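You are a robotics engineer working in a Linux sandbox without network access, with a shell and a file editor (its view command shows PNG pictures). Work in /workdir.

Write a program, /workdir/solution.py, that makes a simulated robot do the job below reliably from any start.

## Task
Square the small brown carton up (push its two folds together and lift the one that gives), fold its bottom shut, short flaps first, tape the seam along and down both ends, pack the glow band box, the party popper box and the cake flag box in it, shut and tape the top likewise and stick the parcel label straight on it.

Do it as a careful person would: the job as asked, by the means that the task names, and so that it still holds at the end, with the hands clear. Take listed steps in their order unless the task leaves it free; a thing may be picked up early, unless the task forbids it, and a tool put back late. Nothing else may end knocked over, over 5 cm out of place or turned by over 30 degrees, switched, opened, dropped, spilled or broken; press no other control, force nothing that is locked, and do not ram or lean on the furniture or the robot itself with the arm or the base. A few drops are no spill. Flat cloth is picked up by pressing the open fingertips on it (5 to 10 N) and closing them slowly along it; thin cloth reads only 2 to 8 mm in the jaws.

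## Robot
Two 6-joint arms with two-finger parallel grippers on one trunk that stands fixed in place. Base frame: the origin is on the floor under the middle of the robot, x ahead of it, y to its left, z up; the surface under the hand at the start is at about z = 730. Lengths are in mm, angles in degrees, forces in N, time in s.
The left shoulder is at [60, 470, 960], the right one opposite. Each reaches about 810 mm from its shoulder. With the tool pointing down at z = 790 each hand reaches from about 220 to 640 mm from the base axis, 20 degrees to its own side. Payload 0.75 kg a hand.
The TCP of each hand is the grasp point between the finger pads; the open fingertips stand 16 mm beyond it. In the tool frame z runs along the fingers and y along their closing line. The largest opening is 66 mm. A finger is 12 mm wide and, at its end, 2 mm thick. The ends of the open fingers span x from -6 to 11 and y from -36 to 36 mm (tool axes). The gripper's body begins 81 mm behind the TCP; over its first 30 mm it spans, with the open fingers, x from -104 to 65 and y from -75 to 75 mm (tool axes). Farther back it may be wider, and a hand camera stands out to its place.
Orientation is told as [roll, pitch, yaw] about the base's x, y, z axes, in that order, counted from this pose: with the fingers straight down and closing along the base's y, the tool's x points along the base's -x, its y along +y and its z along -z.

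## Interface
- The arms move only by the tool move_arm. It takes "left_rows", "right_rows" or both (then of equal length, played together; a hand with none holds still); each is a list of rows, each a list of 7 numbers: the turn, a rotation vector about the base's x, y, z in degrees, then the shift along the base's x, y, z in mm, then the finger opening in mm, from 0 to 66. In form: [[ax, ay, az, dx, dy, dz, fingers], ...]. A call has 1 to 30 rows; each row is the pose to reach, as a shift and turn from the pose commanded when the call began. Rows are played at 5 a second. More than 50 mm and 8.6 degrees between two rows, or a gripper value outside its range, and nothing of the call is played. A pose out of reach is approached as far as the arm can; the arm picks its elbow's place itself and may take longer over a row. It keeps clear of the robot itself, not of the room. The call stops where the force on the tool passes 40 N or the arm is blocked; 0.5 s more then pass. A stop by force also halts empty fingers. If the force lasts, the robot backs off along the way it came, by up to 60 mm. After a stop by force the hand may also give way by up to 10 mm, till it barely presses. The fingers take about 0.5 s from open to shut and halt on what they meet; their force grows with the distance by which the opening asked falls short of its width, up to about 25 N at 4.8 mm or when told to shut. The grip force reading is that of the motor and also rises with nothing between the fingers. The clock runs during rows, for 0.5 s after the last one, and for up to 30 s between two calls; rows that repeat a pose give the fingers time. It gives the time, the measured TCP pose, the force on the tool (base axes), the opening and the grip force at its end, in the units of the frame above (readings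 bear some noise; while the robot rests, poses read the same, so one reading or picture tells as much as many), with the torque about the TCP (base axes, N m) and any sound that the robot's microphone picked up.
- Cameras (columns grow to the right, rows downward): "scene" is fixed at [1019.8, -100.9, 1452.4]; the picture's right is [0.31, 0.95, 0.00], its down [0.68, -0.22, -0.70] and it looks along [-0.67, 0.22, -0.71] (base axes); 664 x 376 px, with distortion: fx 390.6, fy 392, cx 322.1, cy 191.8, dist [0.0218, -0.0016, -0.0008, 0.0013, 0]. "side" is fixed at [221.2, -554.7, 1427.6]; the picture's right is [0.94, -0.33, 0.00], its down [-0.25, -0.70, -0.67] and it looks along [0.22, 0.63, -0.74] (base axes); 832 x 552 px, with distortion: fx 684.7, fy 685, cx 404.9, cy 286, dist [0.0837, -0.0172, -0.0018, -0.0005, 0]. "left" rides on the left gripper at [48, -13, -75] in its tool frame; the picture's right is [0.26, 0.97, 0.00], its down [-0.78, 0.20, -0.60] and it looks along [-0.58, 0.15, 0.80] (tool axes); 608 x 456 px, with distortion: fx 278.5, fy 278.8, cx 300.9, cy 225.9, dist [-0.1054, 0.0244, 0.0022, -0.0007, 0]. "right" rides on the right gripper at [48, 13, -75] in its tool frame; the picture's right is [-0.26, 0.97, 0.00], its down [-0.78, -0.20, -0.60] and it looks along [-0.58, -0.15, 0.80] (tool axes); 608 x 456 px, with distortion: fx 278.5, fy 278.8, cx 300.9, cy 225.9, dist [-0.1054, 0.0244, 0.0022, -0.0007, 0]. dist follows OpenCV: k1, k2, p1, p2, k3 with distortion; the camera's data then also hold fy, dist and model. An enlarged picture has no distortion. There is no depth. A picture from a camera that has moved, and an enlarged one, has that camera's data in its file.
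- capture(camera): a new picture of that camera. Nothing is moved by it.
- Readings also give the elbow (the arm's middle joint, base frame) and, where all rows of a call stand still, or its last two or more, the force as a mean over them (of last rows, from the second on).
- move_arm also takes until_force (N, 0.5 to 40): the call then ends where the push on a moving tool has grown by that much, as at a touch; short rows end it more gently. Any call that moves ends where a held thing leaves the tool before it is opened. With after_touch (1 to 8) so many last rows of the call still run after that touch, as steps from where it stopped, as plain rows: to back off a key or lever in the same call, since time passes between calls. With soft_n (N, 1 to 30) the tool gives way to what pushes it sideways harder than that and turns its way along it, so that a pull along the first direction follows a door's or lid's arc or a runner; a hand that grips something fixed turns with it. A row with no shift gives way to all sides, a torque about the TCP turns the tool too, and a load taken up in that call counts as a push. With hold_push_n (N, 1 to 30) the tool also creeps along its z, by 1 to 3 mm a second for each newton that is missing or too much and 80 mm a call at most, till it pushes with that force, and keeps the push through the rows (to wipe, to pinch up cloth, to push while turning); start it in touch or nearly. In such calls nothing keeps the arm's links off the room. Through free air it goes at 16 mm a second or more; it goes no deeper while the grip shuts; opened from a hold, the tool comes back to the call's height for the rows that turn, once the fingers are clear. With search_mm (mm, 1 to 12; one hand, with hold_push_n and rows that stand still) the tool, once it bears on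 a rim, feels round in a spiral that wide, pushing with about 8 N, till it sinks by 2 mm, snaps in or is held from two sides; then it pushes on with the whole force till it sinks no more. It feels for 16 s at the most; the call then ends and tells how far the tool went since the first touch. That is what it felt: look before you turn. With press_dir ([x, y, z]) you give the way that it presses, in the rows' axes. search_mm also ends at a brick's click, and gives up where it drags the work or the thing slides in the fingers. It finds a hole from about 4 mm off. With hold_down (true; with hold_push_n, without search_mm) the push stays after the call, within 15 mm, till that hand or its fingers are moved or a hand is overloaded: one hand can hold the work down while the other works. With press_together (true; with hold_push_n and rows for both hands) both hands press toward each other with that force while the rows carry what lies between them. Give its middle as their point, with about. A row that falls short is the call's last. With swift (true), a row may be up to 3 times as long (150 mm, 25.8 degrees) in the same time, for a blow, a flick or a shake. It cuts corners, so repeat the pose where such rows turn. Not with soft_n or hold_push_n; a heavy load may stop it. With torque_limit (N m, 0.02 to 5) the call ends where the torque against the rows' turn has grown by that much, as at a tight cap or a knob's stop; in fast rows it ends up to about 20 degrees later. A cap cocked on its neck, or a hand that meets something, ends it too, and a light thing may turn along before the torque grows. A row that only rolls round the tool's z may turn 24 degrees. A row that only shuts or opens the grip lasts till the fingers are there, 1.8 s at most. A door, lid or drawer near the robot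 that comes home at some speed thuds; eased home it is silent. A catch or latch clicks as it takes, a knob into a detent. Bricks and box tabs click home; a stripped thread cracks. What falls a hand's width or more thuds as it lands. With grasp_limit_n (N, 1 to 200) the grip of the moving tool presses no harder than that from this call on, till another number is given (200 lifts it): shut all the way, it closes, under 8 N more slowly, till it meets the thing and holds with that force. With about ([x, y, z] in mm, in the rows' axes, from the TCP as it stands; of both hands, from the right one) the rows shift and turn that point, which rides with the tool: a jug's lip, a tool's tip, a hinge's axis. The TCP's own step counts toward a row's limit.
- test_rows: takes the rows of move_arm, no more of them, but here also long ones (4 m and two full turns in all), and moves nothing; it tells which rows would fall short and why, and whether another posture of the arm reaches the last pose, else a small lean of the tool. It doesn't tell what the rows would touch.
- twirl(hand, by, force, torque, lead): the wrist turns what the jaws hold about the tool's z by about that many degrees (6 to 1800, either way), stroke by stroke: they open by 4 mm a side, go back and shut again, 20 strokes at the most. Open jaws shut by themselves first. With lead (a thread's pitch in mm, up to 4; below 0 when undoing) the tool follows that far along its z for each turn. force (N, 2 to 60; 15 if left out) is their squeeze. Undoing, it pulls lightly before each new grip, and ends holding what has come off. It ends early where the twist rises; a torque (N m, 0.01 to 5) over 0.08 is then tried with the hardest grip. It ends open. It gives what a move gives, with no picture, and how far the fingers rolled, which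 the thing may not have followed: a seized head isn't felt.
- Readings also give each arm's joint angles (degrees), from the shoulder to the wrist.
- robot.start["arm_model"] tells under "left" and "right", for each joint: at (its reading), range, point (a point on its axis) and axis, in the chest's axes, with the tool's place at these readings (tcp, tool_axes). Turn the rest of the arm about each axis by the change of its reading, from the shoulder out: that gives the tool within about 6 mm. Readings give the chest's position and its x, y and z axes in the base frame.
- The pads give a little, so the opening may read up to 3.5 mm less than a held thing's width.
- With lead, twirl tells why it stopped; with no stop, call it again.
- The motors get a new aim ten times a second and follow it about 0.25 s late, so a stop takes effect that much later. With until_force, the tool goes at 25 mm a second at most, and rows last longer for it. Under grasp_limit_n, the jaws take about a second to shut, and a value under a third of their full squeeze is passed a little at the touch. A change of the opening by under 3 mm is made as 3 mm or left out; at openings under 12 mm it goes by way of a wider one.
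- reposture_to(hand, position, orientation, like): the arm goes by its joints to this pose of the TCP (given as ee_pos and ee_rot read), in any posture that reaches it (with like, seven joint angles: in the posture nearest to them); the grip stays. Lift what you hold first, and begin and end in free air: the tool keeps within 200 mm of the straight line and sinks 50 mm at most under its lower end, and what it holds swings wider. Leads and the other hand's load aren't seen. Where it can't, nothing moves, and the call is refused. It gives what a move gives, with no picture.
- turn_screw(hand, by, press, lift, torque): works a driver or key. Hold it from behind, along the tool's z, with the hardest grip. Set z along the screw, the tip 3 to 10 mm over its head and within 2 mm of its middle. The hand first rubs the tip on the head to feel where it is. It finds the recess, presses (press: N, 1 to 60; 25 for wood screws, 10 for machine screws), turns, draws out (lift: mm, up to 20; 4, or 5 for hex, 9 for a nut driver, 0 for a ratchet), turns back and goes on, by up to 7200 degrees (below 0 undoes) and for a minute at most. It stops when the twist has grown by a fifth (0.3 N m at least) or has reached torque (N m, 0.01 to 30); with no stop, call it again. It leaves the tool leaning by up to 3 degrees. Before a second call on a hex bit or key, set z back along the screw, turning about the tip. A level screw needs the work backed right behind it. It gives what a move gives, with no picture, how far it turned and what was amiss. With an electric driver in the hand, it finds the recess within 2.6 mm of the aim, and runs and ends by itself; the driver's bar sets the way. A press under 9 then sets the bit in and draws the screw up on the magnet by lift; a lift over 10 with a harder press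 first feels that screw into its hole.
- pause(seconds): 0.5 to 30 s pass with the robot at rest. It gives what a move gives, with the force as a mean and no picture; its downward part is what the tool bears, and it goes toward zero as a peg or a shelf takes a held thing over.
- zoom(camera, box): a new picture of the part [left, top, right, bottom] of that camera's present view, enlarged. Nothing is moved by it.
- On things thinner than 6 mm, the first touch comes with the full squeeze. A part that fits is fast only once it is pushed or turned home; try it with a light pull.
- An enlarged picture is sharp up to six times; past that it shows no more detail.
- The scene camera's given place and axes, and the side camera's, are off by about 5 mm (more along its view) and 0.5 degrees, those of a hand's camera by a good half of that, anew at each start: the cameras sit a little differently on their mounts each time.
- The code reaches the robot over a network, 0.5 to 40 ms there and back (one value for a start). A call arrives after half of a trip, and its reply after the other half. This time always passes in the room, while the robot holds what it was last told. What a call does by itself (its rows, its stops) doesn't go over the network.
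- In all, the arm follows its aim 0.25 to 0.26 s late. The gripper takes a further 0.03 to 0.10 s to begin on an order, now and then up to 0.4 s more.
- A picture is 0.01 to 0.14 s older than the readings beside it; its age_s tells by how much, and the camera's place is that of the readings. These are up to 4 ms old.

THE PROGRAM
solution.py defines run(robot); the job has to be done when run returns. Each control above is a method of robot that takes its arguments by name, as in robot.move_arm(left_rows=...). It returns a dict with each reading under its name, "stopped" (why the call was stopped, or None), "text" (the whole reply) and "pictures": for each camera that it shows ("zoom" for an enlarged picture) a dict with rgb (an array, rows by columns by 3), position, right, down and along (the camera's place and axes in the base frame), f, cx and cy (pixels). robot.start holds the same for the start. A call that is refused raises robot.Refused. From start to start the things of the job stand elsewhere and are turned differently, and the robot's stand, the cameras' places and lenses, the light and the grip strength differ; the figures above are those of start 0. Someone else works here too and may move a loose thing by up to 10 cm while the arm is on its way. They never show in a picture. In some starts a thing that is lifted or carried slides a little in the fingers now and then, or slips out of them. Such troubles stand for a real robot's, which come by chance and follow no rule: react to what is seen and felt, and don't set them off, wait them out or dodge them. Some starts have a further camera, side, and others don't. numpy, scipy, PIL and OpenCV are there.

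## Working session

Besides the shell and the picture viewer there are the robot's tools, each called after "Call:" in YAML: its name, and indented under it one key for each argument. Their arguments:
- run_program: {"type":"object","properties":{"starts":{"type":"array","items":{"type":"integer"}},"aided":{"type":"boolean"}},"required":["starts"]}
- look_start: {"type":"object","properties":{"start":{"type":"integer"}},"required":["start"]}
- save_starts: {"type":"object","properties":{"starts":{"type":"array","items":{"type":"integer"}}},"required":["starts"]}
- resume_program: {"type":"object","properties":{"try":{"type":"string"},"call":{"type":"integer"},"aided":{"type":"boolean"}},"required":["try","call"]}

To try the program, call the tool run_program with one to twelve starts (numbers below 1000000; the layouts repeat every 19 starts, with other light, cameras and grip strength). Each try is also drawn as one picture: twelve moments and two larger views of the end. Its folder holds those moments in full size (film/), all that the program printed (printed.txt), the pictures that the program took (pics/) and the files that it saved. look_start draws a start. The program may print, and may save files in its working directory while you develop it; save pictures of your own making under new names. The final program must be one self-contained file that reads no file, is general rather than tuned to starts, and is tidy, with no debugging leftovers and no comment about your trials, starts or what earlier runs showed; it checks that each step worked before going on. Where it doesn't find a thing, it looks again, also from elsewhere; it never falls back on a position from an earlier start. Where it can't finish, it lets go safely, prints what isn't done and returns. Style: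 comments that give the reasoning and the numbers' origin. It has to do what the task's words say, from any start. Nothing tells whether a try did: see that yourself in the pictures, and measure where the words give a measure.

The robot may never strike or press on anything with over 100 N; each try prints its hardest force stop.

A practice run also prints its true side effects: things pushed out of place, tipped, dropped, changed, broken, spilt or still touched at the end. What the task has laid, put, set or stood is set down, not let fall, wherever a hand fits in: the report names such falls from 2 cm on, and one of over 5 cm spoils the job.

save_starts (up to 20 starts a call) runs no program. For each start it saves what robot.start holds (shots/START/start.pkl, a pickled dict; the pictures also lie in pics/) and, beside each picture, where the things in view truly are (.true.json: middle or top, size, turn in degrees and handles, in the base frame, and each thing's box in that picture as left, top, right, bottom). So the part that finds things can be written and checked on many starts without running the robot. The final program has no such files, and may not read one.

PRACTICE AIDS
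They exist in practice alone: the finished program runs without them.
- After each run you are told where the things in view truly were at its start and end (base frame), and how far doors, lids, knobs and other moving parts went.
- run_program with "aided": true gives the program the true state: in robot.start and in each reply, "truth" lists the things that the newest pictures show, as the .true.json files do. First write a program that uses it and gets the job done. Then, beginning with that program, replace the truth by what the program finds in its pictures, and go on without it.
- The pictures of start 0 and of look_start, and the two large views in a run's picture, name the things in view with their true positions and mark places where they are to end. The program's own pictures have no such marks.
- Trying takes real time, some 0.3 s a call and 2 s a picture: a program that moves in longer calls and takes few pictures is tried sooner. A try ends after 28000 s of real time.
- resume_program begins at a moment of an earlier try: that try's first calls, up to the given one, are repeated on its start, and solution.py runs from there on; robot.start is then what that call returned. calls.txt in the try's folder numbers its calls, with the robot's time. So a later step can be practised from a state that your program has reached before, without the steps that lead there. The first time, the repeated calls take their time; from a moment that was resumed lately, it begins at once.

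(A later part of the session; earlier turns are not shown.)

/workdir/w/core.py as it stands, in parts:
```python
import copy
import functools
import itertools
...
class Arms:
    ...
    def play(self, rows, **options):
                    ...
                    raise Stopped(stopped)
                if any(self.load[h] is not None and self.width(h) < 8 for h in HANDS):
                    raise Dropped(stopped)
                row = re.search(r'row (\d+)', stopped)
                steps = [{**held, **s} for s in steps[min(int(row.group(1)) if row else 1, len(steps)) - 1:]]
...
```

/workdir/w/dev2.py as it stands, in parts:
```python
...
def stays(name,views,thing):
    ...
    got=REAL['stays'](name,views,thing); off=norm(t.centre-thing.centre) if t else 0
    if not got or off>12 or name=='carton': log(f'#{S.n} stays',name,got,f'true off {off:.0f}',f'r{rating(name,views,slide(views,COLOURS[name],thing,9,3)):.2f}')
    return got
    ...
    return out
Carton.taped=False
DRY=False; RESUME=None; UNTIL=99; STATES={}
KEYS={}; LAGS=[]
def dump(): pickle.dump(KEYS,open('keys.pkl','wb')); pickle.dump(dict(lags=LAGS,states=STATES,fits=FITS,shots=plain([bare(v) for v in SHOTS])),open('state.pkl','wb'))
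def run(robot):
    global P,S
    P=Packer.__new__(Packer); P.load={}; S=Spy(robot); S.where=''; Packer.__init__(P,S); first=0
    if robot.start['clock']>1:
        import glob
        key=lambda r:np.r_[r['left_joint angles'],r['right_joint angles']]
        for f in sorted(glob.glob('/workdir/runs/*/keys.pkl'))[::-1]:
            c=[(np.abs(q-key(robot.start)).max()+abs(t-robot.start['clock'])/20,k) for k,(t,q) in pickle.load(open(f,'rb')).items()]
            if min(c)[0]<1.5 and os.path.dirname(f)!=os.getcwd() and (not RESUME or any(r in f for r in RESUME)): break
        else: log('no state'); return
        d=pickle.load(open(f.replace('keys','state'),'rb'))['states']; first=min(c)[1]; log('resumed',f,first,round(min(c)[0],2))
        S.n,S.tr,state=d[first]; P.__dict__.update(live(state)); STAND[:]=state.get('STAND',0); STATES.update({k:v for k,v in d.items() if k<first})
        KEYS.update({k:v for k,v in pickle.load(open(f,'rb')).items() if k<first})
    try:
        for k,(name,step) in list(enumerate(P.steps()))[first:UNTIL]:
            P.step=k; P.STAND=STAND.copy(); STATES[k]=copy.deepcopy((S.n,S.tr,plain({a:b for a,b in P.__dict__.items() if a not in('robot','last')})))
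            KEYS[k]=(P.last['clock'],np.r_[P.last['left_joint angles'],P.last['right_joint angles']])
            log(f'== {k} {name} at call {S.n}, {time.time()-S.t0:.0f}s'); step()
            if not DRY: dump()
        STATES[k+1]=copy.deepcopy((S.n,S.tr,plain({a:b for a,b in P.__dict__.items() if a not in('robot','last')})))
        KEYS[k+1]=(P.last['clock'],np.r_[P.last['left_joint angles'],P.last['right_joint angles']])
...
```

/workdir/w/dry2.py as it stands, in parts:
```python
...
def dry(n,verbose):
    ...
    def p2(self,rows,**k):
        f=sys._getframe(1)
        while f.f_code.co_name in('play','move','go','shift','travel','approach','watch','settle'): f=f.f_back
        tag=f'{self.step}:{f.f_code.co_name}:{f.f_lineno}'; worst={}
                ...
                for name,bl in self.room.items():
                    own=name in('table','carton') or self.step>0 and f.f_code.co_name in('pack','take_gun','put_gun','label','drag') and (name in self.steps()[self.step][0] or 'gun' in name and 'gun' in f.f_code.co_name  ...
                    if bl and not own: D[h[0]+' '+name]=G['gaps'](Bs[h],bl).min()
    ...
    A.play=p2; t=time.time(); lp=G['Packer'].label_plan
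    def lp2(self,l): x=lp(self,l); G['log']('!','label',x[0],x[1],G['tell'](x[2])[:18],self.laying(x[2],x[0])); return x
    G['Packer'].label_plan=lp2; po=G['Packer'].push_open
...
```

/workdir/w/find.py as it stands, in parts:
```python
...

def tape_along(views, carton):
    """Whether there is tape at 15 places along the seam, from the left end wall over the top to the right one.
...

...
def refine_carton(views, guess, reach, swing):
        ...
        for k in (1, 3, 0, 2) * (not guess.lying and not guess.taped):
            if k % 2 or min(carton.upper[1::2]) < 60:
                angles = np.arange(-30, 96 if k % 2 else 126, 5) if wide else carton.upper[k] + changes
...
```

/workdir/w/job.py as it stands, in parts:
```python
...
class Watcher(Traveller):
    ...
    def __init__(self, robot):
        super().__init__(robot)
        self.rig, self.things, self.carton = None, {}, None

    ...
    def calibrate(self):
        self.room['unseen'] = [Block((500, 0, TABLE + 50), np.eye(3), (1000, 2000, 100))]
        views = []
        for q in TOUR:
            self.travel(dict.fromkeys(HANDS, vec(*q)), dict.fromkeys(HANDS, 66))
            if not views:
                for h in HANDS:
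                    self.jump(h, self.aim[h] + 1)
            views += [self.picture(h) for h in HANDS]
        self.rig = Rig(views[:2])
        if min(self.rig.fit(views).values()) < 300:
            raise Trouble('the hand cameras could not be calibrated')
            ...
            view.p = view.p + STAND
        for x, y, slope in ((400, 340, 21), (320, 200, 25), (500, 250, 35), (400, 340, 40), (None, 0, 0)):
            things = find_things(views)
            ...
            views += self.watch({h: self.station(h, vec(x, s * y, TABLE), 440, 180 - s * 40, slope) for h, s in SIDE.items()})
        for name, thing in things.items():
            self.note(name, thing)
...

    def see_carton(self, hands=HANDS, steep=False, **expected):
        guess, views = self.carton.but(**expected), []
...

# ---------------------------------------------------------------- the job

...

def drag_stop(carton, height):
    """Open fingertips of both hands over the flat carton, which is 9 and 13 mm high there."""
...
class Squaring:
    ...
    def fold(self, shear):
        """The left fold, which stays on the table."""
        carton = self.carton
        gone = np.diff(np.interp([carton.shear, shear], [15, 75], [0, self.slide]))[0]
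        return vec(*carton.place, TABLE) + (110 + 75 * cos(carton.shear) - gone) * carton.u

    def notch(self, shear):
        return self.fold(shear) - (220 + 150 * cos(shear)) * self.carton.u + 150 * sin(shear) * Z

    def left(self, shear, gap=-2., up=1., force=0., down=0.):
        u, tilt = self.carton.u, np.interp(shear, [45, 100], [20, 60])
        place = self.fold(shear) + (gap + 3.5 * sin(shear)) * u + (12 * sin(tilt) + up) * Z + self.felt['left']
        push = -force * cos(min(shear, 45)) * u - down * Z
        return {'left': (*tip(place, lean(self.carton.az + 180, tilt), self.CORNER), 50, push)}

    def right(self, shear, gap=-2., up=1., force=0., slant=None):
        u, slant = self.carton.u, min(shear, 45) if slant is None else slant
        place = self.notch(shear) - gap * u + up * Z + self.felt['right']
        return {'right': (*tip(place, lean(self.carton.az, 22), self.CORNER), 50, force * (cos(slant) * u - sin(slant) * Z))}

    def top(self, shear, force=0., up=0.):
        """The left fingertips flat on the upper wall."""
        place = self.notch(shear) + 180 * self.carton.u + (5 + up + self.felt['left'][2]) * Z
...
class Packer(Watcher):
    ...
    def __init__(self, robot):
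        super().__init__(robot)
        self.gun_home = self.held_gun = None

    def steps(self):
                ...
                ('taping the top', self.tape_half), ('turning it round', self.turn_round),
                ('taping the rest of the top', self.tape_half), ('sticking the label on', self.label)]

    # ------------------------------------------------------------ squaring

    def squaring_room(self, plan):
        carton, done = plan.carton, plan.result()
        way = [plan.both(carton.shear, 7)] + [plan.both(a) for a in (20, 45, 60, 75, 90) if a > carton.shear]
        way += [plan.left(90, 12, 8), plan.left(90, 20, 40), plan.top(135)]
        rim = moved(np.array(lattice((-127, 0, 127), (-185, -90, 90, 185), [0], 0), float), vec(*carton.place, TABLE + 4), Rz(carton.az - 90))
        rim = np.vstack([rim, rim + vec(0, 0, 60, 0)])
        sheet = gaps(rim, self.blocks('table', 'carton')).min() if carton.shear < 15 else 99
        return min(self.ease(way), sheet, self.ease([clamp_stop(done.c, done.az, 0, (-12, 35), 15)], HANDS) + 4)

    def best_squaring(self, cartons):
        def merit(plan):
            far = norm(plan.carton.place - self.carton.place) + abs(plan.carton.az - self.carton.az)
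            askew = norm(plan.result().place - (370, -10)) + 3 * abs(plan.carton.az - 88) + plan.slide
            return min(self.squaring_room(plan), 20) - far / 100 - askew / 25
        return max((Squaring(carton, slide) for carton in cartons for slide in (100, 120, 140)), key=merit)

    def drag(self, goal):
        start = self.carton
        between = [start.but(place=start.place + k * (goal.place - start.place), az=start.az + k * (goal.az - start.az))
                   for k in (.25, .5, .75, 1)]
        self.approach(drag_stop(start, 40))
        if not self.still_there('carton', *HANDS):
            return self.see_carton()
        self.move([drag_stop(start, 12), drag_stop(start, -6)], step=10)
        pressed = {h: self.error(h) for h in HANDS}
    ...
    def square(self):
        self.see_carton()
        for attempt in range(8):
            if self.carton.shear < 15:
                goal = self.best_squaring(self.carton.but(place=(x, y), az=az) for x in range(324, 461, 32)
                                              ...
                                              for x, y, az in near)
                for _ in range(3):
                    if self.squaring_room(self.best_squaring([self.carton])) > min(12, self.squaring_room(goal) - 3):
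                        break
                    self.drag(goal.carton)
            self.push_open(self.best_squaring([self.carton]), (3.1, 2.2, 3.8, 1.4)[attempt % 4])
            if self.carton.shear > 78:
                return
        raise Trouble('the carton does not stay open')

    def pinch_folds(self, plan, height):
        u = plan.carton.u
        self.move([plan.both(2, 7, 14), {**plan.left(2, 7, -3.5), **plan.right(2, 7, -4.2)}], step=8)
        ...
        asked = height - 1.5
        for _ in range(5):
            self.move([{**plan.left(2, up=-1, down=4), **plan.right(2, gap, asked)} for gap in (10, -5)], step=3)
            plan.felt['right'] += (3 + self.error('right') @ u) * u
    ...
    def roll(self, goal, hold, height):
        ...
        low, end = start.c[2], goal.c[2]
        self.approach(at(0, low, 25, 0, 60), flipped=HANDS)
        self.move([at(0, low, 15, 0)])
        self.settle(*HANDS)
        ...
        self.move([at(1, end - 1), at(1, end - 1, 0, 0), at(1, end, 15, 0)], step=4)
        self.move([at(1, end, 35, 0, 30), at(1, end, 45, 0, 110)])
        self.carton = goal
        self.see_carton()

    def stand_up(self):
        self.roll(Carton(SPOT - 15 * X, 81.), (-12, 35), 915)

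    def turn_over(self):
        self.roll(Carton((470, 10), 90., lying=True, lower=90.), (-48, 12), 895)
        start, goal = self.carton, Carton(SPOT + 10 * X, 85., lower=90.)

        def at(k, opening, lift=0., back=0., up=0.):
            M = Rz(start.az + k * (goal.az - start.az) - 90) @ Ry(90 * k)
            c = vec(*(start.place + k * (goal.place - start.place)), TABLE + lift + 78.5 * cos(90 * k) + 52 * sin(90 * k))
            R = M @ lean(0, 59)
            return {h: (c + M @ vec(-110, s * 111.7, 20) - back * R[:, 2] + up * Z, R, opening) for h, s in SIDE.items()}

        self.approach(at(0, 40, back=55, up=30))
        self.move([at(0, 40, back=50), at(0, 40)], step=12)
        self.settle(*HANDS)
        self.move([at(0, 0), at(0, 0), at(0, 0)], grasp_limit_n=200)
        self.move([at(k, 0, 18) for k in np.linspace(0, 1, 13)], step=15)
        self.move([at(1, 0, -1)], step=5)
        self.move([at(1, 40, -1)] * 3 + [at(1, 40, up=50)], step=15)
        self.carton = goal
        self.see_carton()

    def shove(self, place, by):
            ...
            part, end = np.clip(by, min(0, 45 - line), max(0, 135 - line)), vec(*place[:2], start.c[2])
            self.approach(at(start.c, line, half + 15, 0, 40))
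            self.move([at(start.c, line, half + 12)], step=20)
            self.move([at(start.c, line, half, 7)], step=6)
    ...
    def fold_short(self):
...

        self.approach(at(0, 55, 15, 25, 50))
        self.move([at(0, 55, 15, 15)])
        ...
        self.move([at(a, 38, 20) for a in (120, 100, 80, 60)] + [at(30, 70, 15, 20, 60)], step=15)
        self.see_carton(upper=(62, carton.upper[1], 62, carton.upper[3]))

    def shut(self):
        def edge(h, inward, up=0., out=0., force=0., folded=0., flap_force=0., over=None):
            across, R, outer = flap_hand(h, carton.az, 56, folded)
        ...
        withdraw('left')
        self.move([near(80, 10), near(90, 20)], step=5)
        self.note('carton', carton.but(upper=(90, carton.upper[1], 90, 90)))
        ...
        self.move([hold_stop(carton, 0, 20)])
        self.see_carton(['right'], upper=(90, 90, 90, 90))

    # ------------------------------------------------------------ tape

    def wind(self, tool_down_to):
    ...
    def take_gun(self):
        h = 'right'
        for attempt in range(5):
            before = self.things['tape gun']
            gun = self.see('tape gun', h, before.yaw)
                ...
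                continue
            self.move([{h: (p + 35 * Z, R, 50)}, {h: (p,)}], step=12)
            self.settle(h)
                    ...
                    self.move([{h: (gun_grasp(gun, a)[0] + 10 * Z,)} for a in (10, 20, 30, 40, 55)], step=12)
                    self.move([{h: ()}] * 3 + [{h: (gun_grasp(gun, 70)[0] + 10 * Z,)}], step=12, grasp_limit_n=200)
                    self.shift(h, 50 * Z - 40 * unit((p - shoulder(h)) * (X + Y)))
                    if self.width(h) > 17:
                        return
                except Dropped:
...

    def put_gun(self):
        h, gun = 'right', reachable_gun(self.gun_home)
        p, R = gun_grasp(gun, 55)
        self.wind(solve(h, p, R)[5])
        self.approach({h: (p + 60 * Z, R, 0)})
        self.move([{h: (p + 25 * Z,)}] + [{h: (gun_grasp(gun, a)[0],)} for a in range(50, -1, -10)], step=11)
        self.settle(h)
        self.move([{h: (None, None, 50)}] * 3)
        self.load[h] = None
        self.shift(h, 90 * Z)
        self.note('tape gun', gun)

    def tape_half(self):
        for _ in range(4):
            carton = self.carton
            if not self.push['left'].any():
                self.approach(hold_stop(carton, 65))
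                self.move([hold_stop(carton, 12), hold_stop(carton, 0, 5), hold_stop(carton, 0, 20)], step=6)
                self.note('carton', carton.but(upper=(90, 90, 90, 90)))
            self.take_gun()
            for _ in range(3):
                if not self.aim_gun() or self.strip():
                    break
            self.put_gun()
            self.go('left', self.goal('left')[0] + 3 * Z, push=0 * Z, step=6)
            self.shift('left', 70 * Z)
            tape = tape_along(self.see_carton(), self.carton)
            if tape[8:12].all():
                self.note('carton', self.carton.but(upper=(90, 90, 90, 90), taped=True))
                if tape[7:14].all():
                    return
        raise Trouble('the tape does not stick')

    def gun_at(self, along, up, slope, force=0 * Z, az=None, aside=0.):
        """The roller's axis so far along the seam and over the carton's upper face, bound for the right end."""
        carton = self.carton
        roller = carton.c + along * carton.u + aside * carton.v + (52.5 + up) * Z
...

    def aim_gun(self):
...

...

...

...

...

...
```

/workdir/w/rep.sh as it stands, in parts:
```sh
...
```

View /workdir/w/m1.png

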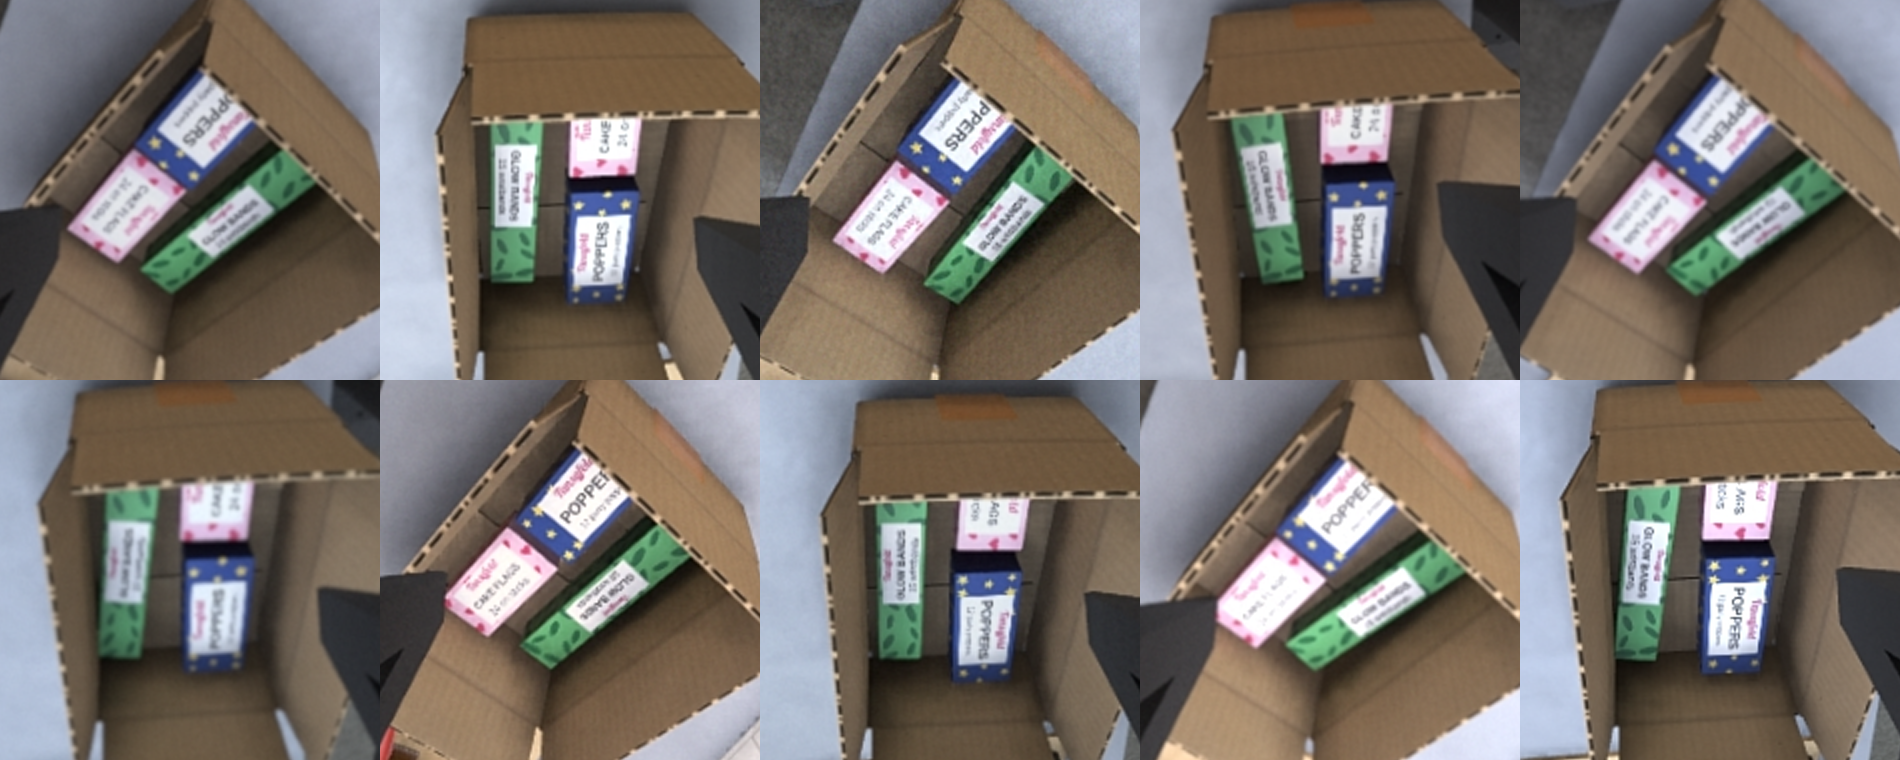

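```bash
cd /workdir/w; mkdir -p bak; cp core.py room.py eye.py find.py job.py dev2.py bak/; cat > /tmp/p1.py <<'E'
import sys; sys.path.insert(0,'/workdir/w')
from ed import sub, span
sub('core.py',"""                if any(self.load[h] is not None and self.width(h) < 8 for h in HANDS):
                    raise Dropped(stopped)
""","""                for h in HANDS:
                    if self.load[h] is not None and self.width(h) < 8:
                        self.load[h] = None
                        raise Dropped(stopped)
""")
# ---- find.py
sub('find.py',"if k % 2 or min(carton.upper[1::2]) < 60:","if k % 2 or max(carton.upper[1::2]) < 45:")
sub('find.py',"def tape_along(views, carton):",'''def share(view, paint, block):
    """How much of a level block's face the picture shows in that paint."""
    points = np.array(lattice(*(np.arange(2 - half, half, 4) for half in block.half[:2]), [0], 0))[:, :3]
    return sample(painted(view, paint), view.project(block.centre + points @ block.R.T)).mean() / 255


def lies_inside(name, views, carton):
    """Whether a box is seen in the open carton. Its paint fills at least 6 % of the mouth in the better picture,
    and the print on the other boxes at most 1.5 %."""
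    mouth = Block(carton.c + 50 * Z, Rz(carton.az), (212, 144, 0))
    return max(share(view, COLOURS[name][0], mouth) for view in views) > .03


def fit_label(views, guess):
    """The label on the carton, or None."""
    label = slide(views, ('white',), guess, 24, 15)
    return label if support(views, ('white',), *outline(label)).mean() > .3 else None


def tape_along(views, carton):''')
# ---- watcher
sub('job.py',"self.rig, self.things, self.carton = None, {}, None","self.rig, self.things, self.carton, self.maybe = None, {}, None, []")
sub('job.py',"""        views = []
        for q in TOUR:""","""        views, self.rig, STAND[:] = [], None, 0
        for q in TOUR:""")
span('job.py',"        for x, y, slope in ((400, 340, 21)","        for name, thing in things.items():","""        for more in itertools.chain([[]], self.survey()):
            views += more
            things = find_things(views)
            missing = [name for name in COLOURS if name not in things and name not in BOARDS]
            if not missing:
                break
        else:
            raise Trouble('not found: ' + ', '.join(missing))
""")
span('job.py',"    def see_carton(self","# ---------------------------------------------------------------- the job",'''    def survey(self):
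        """Pictures of the whole table, from ever new places."""
        for x, y, slope in ((400, 340, 21), (320, 200, 25), (500, 250, 35), (400, 340, 40)):
            yield self.watch({h: self.station(h, vec(x, SIDE[h] * y, TABLE), 440, 180 - SIDE[h] * 40, slope) for h in self.idle()})

    def idle(self):
        return [h for h in HANDS if self.load[h] is None]

    def see_carton(self, hands=None, steep=False, **expected):
        guess, views = self.carton.but(**expected), []
        self.note('carton', guess)
        target = vec(*guess.place, guess.c[2] + 10)
        for bearing, slope in [(20, 31)] * steep + [(25, 48), (-25, 48), (0, 35)]:
            views += self.watch({h: self.station(h, target, 420, 90 * SIDE[h] + bearing, slope) for h in hands or self.idle()})
            carton = fit_carton(views, guess) if len(views) > 1 else None
            if carton:
                break
        carton = carton or best_of('carton', views, filter(None, (fit_carton(views, other) for other in self.maybe)))
        if not carton:
            raise Trouble('the carton is not to be seen as it should be')
        self.note('carton', carton)
        self.maybe = []
        return views

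    def see(self, name, h, bearing):
        guess, boards = self.things[name], [self.things[board] for board in BOARDS if board in self.things]
        views = []
        for distance, turned, slope in ((300, 0, 21), (380, 40, 30), (380, -40, 30)):
            views += self.watch({h: self.station(h, guess.centre, distance, bearing + turned, slope)})
            thing = fit_thing(name, views, guess, boards)
            if thing:
                self.note(name, thing)
                return thing
        for more in self.survey() if len(self.idle()) == 2 and not self.push[OTHER[h]].any() else ():
            views += more
            thing = search(views, name, ON_TABLE, boards)
            if thing:
                self.note(name, thing)
                break
        raise Trouble(f'the {name} is not where it was')

    def still_there(self, name, *hands):
        return stays(name, [self.picture(h) for h in hands], self.things[name])

    def arrive(self, stop, flipped=(), name='carton'):
        before = self.things[name]
        self.approach(stop, flipped)
        if not self.still_there(name, *(HANDS if name == 'carton' else stop)):
            if name == 'carton':
                self.see_carton()
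            else:
                self.see(name, *stop, 90)
            if norm(self.things[name].centre - before.centre) > 8:
                raise Trouble(f'someone has moved the {name}')
            self.approach(stop, flipped)


''')
sub('job.py',"""        self.gun_home = self.held_gun = None
""","""        self.gun_home = self.held_gun = self.pinch = None
        self.gun_astray, self.put_back = False, {}
""")
sub('job.py',"""('taping the rest of the top', self.tape_half), ('sticking the label on', self.label)]
""","""('taping the rest of the top', self.tape_half),
                ('taking the label', self.take_label), ('sticking it on', self.stick_label)]

    def attempt(self, name, step):
        for again in range(4):
            try:
                if again:
                    self.let_go(keep=self.pinch is not None)
                    if self.carton:
                        self.see_carton()
                step()
                return True
            except Exception as trouble:
                print(f'Trouble with {name}: {trouble}')
        return False

    def let_go(self, keep=False):
        for h in HANDS[::-1]:
            (p, R), empty = self.goal(h), self.load[h] is None
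            eased = {h: (p, R, min(66, self.width(h) + 12) if empty else None, 0 * Z)}
            for back in (60, 30, 0) * int(p[2] < TABLE + 300):
                with contextlib.suppress(Trouble):
                    self.move([eased] * 3 + [{h: (p - back * R[:, 2] + up * Z,)} for up in (10, 70)], step=12,
                              **{'grasp_limit_n': 200} if empty else {})
                    break
            if self.load[h] is not None and not keep:
                self.put_back[h]()
""")
sub('core.py',"import copy\n","import contextlib\nimport copy\n")
sub('job.py',"for attempt in range(8):\n            if self.carton.shear < 15:","for height in (3.1, 2.2, 3.8, 1.4):\n            if self.carton.shear < 15:")
sub('job.py',", (3.1, 2.2, 3.8, 1.4)[attempt % 4])",", height)")
sub('job.py',"        self.see_carton()\n        for height in","        self.see_carton()\n        for height in")
# ---- rolls
sub('job.py',"""        self.approach(at(0, low, 25, 0, 60), flipped=HANDS)
""","""        self.arrive(at(0, low, 25, 0, 60), flipped=HANDS)
        self.maybe = [start, goal]
""")
sub('job.py',"""        self.move([at(1, end, 35, 0, 30), at(1, end, 45, 0, 110)])
        self.carton = goal
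        self.see_carton()

    def stand_up(self):
        self.roll(Carton(SPOT - 15 * X, 81.), (-12, 35), 915)

    def turn_over(self):
        self.roll(Carton((470, 10), 90., lying=True, lower=90.), (-48, 12), 895)
        start, goal""","""        self.move([at(1, end, 35, 0, 30), at(1, end, 45, 0, 110)])
        self.see_turned(goal)

    def see_turned(self, goal):
        self.carton = goal
        self.see_carton()
        if self.carton.lying != goal.lying:
            raise Trouble('the carton has not turned')

    def stand_up(self):
        if self.carton.lying:
            if self.carton.shear < 70:
                self.square()
            self.roll(Carton(SPOT - 15 * X, 81.), (-12, 35), 915)

    def turn_over(self):
        if not self.carton.lower:
            self.roll(Carton((470, 10), 90., lying=True, lower=90.), (-48, 12), 895)
        if self.carton.lying:
            self.set_upright()

    def set_upright(self):
        start, goal""")
sub('job.py',"""        self.approach(at(0, 40, back=55, up=30))
""","""        self.arrive(at(0, 40, back=55, up=30))
        self.maybe = [start, goal]
""")
sub('job.py',"""[at(1, 40, up=50)], step=15)
        self.carton = goal
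        self.see_carton()
""","""[at(1, 40, up=50)], step=15)
        self.see_turned(goal)
""")
sub('job.py',"""            self.approach(at(start.c, line, half + 15, 0, 40))
""","""            self.arrive(at(start.c, line, half + 15, 0, 40))
            self.maybe = [start.but(az=start.az + k * part) for k in (0, .5, 1)]
""")
# ---- flaps
sub('job.py',"self.approach(at(0, 55, 15, 25, 50))","self.arrive(at(0, 55, 15, 25, 50))")
sub('job.py',"""        self.see_carton(upper=(62, carton.upper[1], 62, carton.upper[3]))
""","""        self.see_carton(upper=(62, carton.upper[1], 62, carton.upper[3]))
        if min(self.carton.upper[::2]) < 45:
            raise Trouble('a short flap has not stayed down')
""")
span('job.py',"        carton = self.carton\n        self.approach(both(54, 46, 50))","        self.move([near(80, 10)","""        carton = self.carton
        upright = carton.upper[3] < 45
        if upright:
            self.arrive(both(54, 46, 50))
            self.move([both(54, 46, 3), both(74, 44)], step=15)
            self.settle(*HANDS)
            self.move([both(74, 10, force=3), both(74, 0, force=7), both(74, 0, force=13)], step=6)
            self.move([both(74, force=13, folded=a, flap_force=np.interp(a, [0, 40], [1, 3]), over=np.interp(a, [0, 40, 62], [0, 5, 10]))
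                       for a in (10, 20, 30, 40, 50, 56, 62)], step=6, twist=4)
            withdraw('right')
            self.see_carton(['right'], upper=(88, carton.upper[1], 86, 60))
            carton = self.carton
            if carton.upper[3] < 40:
                raise Trouble('the near flap has not come down')
        self.approach(near(55, up=50))
        self.move([near(55, up=10)], step=25)
        self.move([near(60, 3), near(72, 7)], step=5)
        if upright:
            withdraw('left')
""")
sub('job.py',"""        self.see_carton(['right'], upper=(90, 90, 90, 90))
""","""        self.see_carton(['right'], upper=(90, 90, 90, 90))
        if min(self.carton.upper[1::2]) < 75:
            raise Trouble('the long flaps are not shut')
""")
# ---- gun
span('job.py',"        for attempt in range(5):\n            before = self.things['tape gun']","            self.move([{h: (p + 35 * Z, R, 50)}","""        for _ in range(3):
            seen = self.see('tape gun', h, self.things['tape gun'].yaw)
            gun = reachable_gun(seen)
            p, R = gun_grasp(gun)
            self.approach({h: (p + 70 * Z, R, 66)})
            if not self.still_there('tape gun', h):
                continue
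            if not self.gun_astray and (self.gun_home is None or norm(seen.centre - self.gun_home.centre) > 35):
                self.gun_home = seen
            self.gun_astray, self.put_back[h] = True, self.put_gun
""")
span('job.py',"    def put_gun(self):","    def gun_at(self",'''    def put_gun(self):
        h, home, gun = 'right', self.gun_home, reachable_gun(self.gun_home)
        p, R = gun_grasp(gun, 55)
        for tries_left in (2, 1, 0):
            self.wind(solve(h, p, R)[5])
            self.approach({h: (p + 60 * Z, R, 0)})
            self.move([{h: (p + 25 * Z,)}] + [{h: (gun_grasp(gun, a)[0],)} for a in range(50, -1, -10)], step=11)
            self.settle(h)
            self.move([{h: (None, None, 50)}] * 3)
            self.load[h] = None
            self.shift(h, 90 * Z)
            self.note('tape gun', gun)
            seen = self.see('tape gun', h, gun.yaw)
            if norm(seen.centre - home.centre) < 30 and abs(wrap(seen.yaw - home.yaw)) < 20:
                self.gun_astray = False
                return
            if tries_left:
                self.take_gun()
        raise Trouble('the tape gun is not back in its place')

    def tape_half(self):
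        if norm(self.carton.place - SPOT[:2]) > 40 or abs(self.carton.az - 84) > 10:
            self.let_go()
            self.see_carton()
            self.shove(SPOT, 84 - self.carton.az)
        carton = self.carton
        if not self.push['left'].any():
            self.arrive(hold_stop(carton, 65))
            self.move([hold_stop(carton, 12), hold_stop(carton, 0, 5), hold_stop(carton, 0, 20)], step=6)
            self.note('carton', carton.but(upper=(90, 90, 90, 90)))
        self.take_gun()
        for _ in range(3):
            if not self.aim_gun() or self.strip():
                break
        self.put_gun()
        self.go('left', self.goal('left')[0] + 3 * Z, push=0 * Z, step=6)
        self.shift('left', 70 * Z)
        tape = tape_along(self.see_carton(), self.carton)
        if tape[8:12].all():
            self.note('carton', self.carton.but(upper=(90, 90, 90, 90), taped=True))
        if not tape[7:14].all():
            raise Trouble('the tape has not stuck all the way')

''')
# ---- packing
sub('job.py',"self.approach(at(58, 155))","self.arrive(at(58, 155))")
sub('job.py',"""        self.see_carton(upper=(0, -8, 0, -8))
""","""        self.see_carton(upper=(0, -8, 0, -8))
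        if max(self.carton.upper[1::2]) > 10:
            raise Trouble('a long flap leans into the carton')
""")
sub('job.py',"""        for _ in range(5):
            box = self.see(name, h""","""        def put_back():
            self.approach({h: (p + 60 * Z, R, 0)})
            self.move([{h: (p,)}] + [{h: (p, R, 66)}] * 3 + [{h: (p + 60 * Z,)}], step=8)
            self.load[h] = None
            self.note(name, box)

        if not self.room[name] and lies_inside(name, self.see_carton(steep=True), self.carton):
            return
        self.put_back[h] = put_back
        for _ in range(3):
            box = self.see(name, h""")
sub('job.py',"""        self.approach(at(clear, 185))
        self.picture(OTHER[h])
""","""        self.arrive(at(clear, 185))
""")
sub('job.py',"""step=12, grasp_limit_n=200)
        self.see_carton(steep=True)
""","""step=12, grasp_limit_n=200)
        if not lies_inside(name, self.see_carton(steep=True), self.carton):
            raise Trouble(f'the {name} is not in the carton')
""")
# ---- label
sub('job.py',"side * 35 * carton.v","side * 32 * carton.v")
span('job.py',"    def laying(self, carton, grasp):",None,'''    def laying(self, carton, grasp, flipped):
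        """The room, the free edge's place and the label's direction for the best way to lay it."""
        options = [(min(15, self.laying_room(carton, *place, grasp, flipped)), *place) for place in self.label_places(carton)]
        return max(options, key=lambda option: option[0])

    def label_plan(self, label):
        edge, plans = label.at((-57, 0, 0)), []
        cartons = [self.carton] + [self.carton.but(place=(x, 10), az=az) for x in (380, 410) for az in (50, 70, 90, 110)]
        for skew, roll, flipped in itertools.product((0, 15, -15, 30, -30, 45, -45, 60, -60, 70, -70), (90, -90), (['left'], [])):
            grasp = skew, roll
            way = [label_stop(edge, label.yaw, grasp, *stop) for stop in ((-20, 60), (-20, 6), *self.PEEL)]
            room = min(self.ease(way, flipped, ('label feeder',)), 15)
            if room > 3 and min(solve('left', *stop['left'][:2])[4] for stop in way) > 14:
                for carton in cartons:
                    cost = abs(skew) / 15 + (carton is not self.carton) * (3 + abs(carton.az - self.carton.az) / 30)
                    plans.append((min(room, self.laying(carton, grasp, flipped)[0]) - cost, grasp, flipped, carton))
                if max(plan[0] for plan in plans) > 8:
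                    break
        if not plans:
            raise Trouble('the label is out of reach')
        return max(plans, key=lambda plan: plan[0])[1:]

    def take_label(self):
        h = 'left'
        label = self.see('label feeder', h, 90).label()
        grasp, flipped, carton = self.label_plan(label)
        if carton is not self.carton:
            self.shove(carton.place, carton.az - self.carton.az)

        def at(*how):
            return label_stop(label.at((-57, 0, 0)), label.yaw, grasp, *how)

        def put_back():
            self.approach(at(*self.PEEL[-1], 0), flipped)
            self.load[h] = None
            self.move([at(*stop, 0) for stop in self.PEEL[::-1]] + [at(*self.PEEL[0])] * 3 + [at(-20, 6), at(-20, 60)], step=6)

        self.arrive(at(-20, 60), flipped, 'label feeder')
        self.move([at(-20, 6), at(-10, 6)], step=10)
        self.settle(h)
        self.move([at(*self.PEEL[0])], step=6)
        self.move([at(*self.PEEL[0], 0)] * 4)
        self.move([at(*stop, 0) for stop in self.PEEL], step=6)
        if share(self.picture(h), 'white', label.part((14, 0, 0), (80, 70, 0))) > .2:
            raise Trouble('the label has stayed on the feeder')
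        p, R = self.goal(h)
        droop = [p + (reach + 10) * heading(label.yaw) - reach * .65 * Z + side * heading(label.yaw + 90)
                 for reach in (30, 60, 90) for side in (-20, 20)]
        self.load[h] = np.c_[(np.array(droop) - p) @ R, np.full(6, 22)]
        self.pinch, self.put_back[h] = (grasp, flipped), put_back

    def stick_label(self):
        h, (grasp, flipped) = 'left', self.pinch
        _, edge, az = self.laying(self.carton, grasp, flipped)
        ahead, held = heading(az), self.load[h] is not None

        def at(along, up, opening=0, back=0.):
            return label_stop(edge, az, grasp, along, up, opening, 18, back)

        def dab(reach):
            self.move([dab_stop(edge + reach * ahead, up, force) for up, force in ((12, 0), (0, 3), (0, 8), (12, 0))], step=6)

        def seen():
            label = fit_label(self.see_carton(steep=True), Block(edge + 57 * ahead, Rz(az), (114, 76, .2)))
            if not label:
                raise Trouble('the label is not on the carton')
            return label

        if held:
            self.arrive(at(*self.LAY[0]), flipped)
            self.move([at(*self.LAY[1])], step=10)
            self.settle(h)
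            self.load[h] = None
            self.move([at(*stop) for stop in self.LAY[2:]], step=4)
        else:
            edge = seen().at((-57, 0, 0))
        self.approach(dab_stop(edge + 97 * ahead, 50))
        dab(97)
        dab(62)
        if held:
            self.move([at(14, 8, 10)] * 3 + [at(14, 8, 10, 35)], step=4)
            self.move([at(14, 50, 10, 90)], step=15)
        dab(17)
        self.move([dab_stop(edge + 17 * ahead, 70)])
        if abs(wrap(seen().yaw - self.carton.az, 180)) > 6:
            raise Trouble('the label is askew')


def run(robot):
    packer = Packer(robot)
    steps = packer.steps()
    for k, (name, step) in enumerate(steps):
        if not packer.attempt(name, step):
            with contextlib.suppress(Trouble):
                packer.let_go()
            print('Not done: ' + ', '.join(name for name, _ in steps[k:]))
            return
    print('The parcel is packed, taped and labelled.')
''')
# ---- harness
sub('dev2.py',"""log(f'== {k} {name} at call {S.n}, {time.time()-S.t0:.0f}s'); step()
""","""log(f'== {k} {name} at call {S.n}, {time.time()-S.t0:.0f}s')
            if not P.attempt(name,step): P.let_go(); raise Trouble('gave up')
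""")
sub('dev2.py',"Carton.taped=False\n",'''Carton.taped=False
def print(*a):
    e=sys.exc_info()[1]
    if DRY and e: raise e
    log('TROUBLE',f'#{S.n}',*a,*([[f'{f.name}:{f.lineno}' for f in traceback.extract_tb(e.__traceback__)][1:]] if e else []))
    if not DRY: dump()
_inside,_label,_share=lies_inside,fit_label,share
def lies_inside(name,views,carton):
    if DRY: return True
    r=_inside(name,views,carton); log('   inside',r); return r
def share(view,paint,block):
    if DRY: return 0.
    r=_share(view,paint,block)
    if paint=='white': log(f'   label left on feeder {r:.2f}')
    return r
def fit_label(views,guess):
    if DRY: return guess
    r=_label(views,guess); t=[x for k,x in merged(views).items() if 'label' in k and 'feeder' not in k]
    log('   label',tell(r),'guess',tell(guess),r and f"r{support(views,('white',),*outline(r)).mean():.2f}",[(x['centre'],x['yaw'],x.get('tilt')) for x in t]); return r
''')
sub('dev2.py',"if not got or off>12 or name=='carton':","if not got or off>12:")
sub('dry2.py',"self.laying(x[2],x[0])","self.laying(x[2],x[0],x[1])[::2]")
sub('dry2.py',"'put_gun','label','drag')","'put_gun','take_label','drag')")
sub('dry2.py',"f.f_code.co_name=='label'","f.f_code.co_name=='take_label'")
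sub('dry2.py',"'approach','watch','settle'","'approach','arrive','watch','settle'")
sub('rep.sh',"STOPPED|FAILED|","STOPPED|FAILED|TROUBLE|")
E
python3 /tmp/p1.py && ./mk2.sh pass && cat > t23.py <<'E'
exec(open('/workdir/w/vz.py').read())
for r in ('080_start26','085_start19','085_start21','085_start25','085_start35'):
    R=Run(r); ix=[i for i,s in R.shots.items() if s['state']['step']==18]
    fd=R.shots[ix[1]]['state']['room']['label feeder']; F0=Feeder(fd[0].centre,fd[0].R); lab=F0.label().part((14,0,0),(80,70,0))
    L=[i for i in ix if R.shots[i]['name']=='left' and R.shots[i]['state']['width']['left']<40]
    print(r,[(i,round(share(R.view(i),'white',lab),2)) for i in [ix[0]]+L[:2]],'stays',stays('label feeder',[R.view(L[0])],F0),end=' ')
    if r=='085_start25': print(); continue
    f=[f for f in R.fits if f['kind']=='fit_carton'][-1]; V=R.views(f); c=fit_carton(V,f['guess'])
    for side in(1,-1):
        g=Block(c.c+52.5*Z+side*35*c.v,Rz(c.az),(114,76,.2)); l=slide(V,('white',),g,24,15); s=support(V,('white',),*outline(l)).mean()
        print(f'| {s:.2f}',F([(l.centre-c.c)@c.u,(l.centre-c.c)@c.v,l.yaw-c.az],1),end=' ')
    print()
# wrong hypotheses after rolls
for r in ('085_start19','085_start35'):
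    R=Run(r); fs=[f for f in R.fits if f['kind']=='fit_carton']
    for a,b in zip(fs,fs[1:]):
        if a['true'].lying!=b['true'].lying:
            for V,g in((R.views(a),b['guess']),(R.views(b),a['true'].but(taped=a['step']>5))):
                t=time.time(); c=fit_carton(V,g); print(r,b['step'],tell(c),c and round(rating('carton',V,c),2),f'{time.time()-t:.0f}s')
E
(ulimit -v 2500000; timeout 550 python3 t23.py)
```

```text
080_start26 [(106, np.float64(0.76)), (107, np.float64(0.96)), (108, np.float64(0.03))] stays True | 0.75 [1,35.4,0.9] | 0.34 [0.3,-41.5,0.9] 
085_start19 [(108, np.float64(0.79)), (109, np.float64(0.88)), (110, np.float64(0.0))] stays True | 0.87 [0.6,37.2,-0.4] | 0.35 [1.6,-39.4,0] 
085_start21 [(108, np.float64(0.83)), (109, np.float64(0.94)), (110, np.float64(0.6))] stays True | 0.80 [0.3,37.8,0.9] | 0.35 [0.7,-38.4,0.9] 
085_start25 [(108, np.float64(0.87)), (111, np.float64(0.97)), (112, np.float64(0.0))] stays True 
085_start35 [(108, np.float64(0.81)), (111, np.float64(0.99)), (112, np.float64(0.0))] stays False | 0.31 [-1.5,40.5,0.6] | 0.65 [-4.2,-35.8,0.6] 
085_start19 2 None None 3s
085_start19 2 None None 5s
085_start19 8 None None 1s
085_start19 8 None None 2s
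085_start19 8 None None 2s
085_start19 8 None None 1s
085_start35 2 None None 3s
085_start35 2 None None 5s
085_start35 8 None None 1s
085_start35 8 None None 2s
085_start35 8 None None 2s
085_start35 8 None None 1s
```

```bash
cd /workdir/w; cat > t24.py <<'E'
exec(open('/workdir/w/vz.py').read())
ims=[]
for r in ('080_start26','085_start19','085_start21','085_start25','085_start35'):
    R=Run(r); ix=[i for i,s in R.shots.items() if s['state']['step']==18]
    fd=R.shots[ix[1]]['state']['room']['label feeder']; F0=Feeder(fd[0].centre,fd[0].R); lab=F0.label()
    L=[i for i in ix if R.shots[i]['name']=='left' and R.shots[i]['state']['width']['left']<40]
    for i in [ix[0]]+L[:2]:
        V=[R.view(i)]; print(r,i,[round(float(support(V,('white',),*outline(l)).mean()),2) for l in (lab,slide(V,('white',),lab,5,2),slide(V,('white',),lab,24,15))],end=' ')
    print()
    ims+=[draw(R.view(L[1]),lab),draw(R.view(L[0]),F0)]
show(ims[::2]+ims[1::2],5,400)
E
python3 t24.py
```

```text
080_start26 106 [0.82, 0.9, 0.9] 080_start26 107 [0.62, 0.85, 0.85] 080_start26 108 [-0.0, 0.01, 0.44] 
085_start19 108 [0.75, 0.77, 0.77] 085_start19 109 [0.24, 0.59, 0.59] 085_start19 110 [-0.0, 0.0, 0.12] 
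085_start21 108 [0.8, 0.92, 0.92] 085_start21 109 [0.28, 0.85, 0.85] 085_start21 110 [-0.01, -0.0, 0.43] 
085_start25 108 [0.77, 0.86, 0.85] 085_start25 111 [0.45, 0.61, 0.61] 085_start25 112 [0.0, 0.0, 0.04] 
085_start35 108 [0.79, 0.87, 0.87] 085_start35 111 [0.26, 0.74, 0.79] 085_start35 112 [0.0, 0.0, 0.07] 
```

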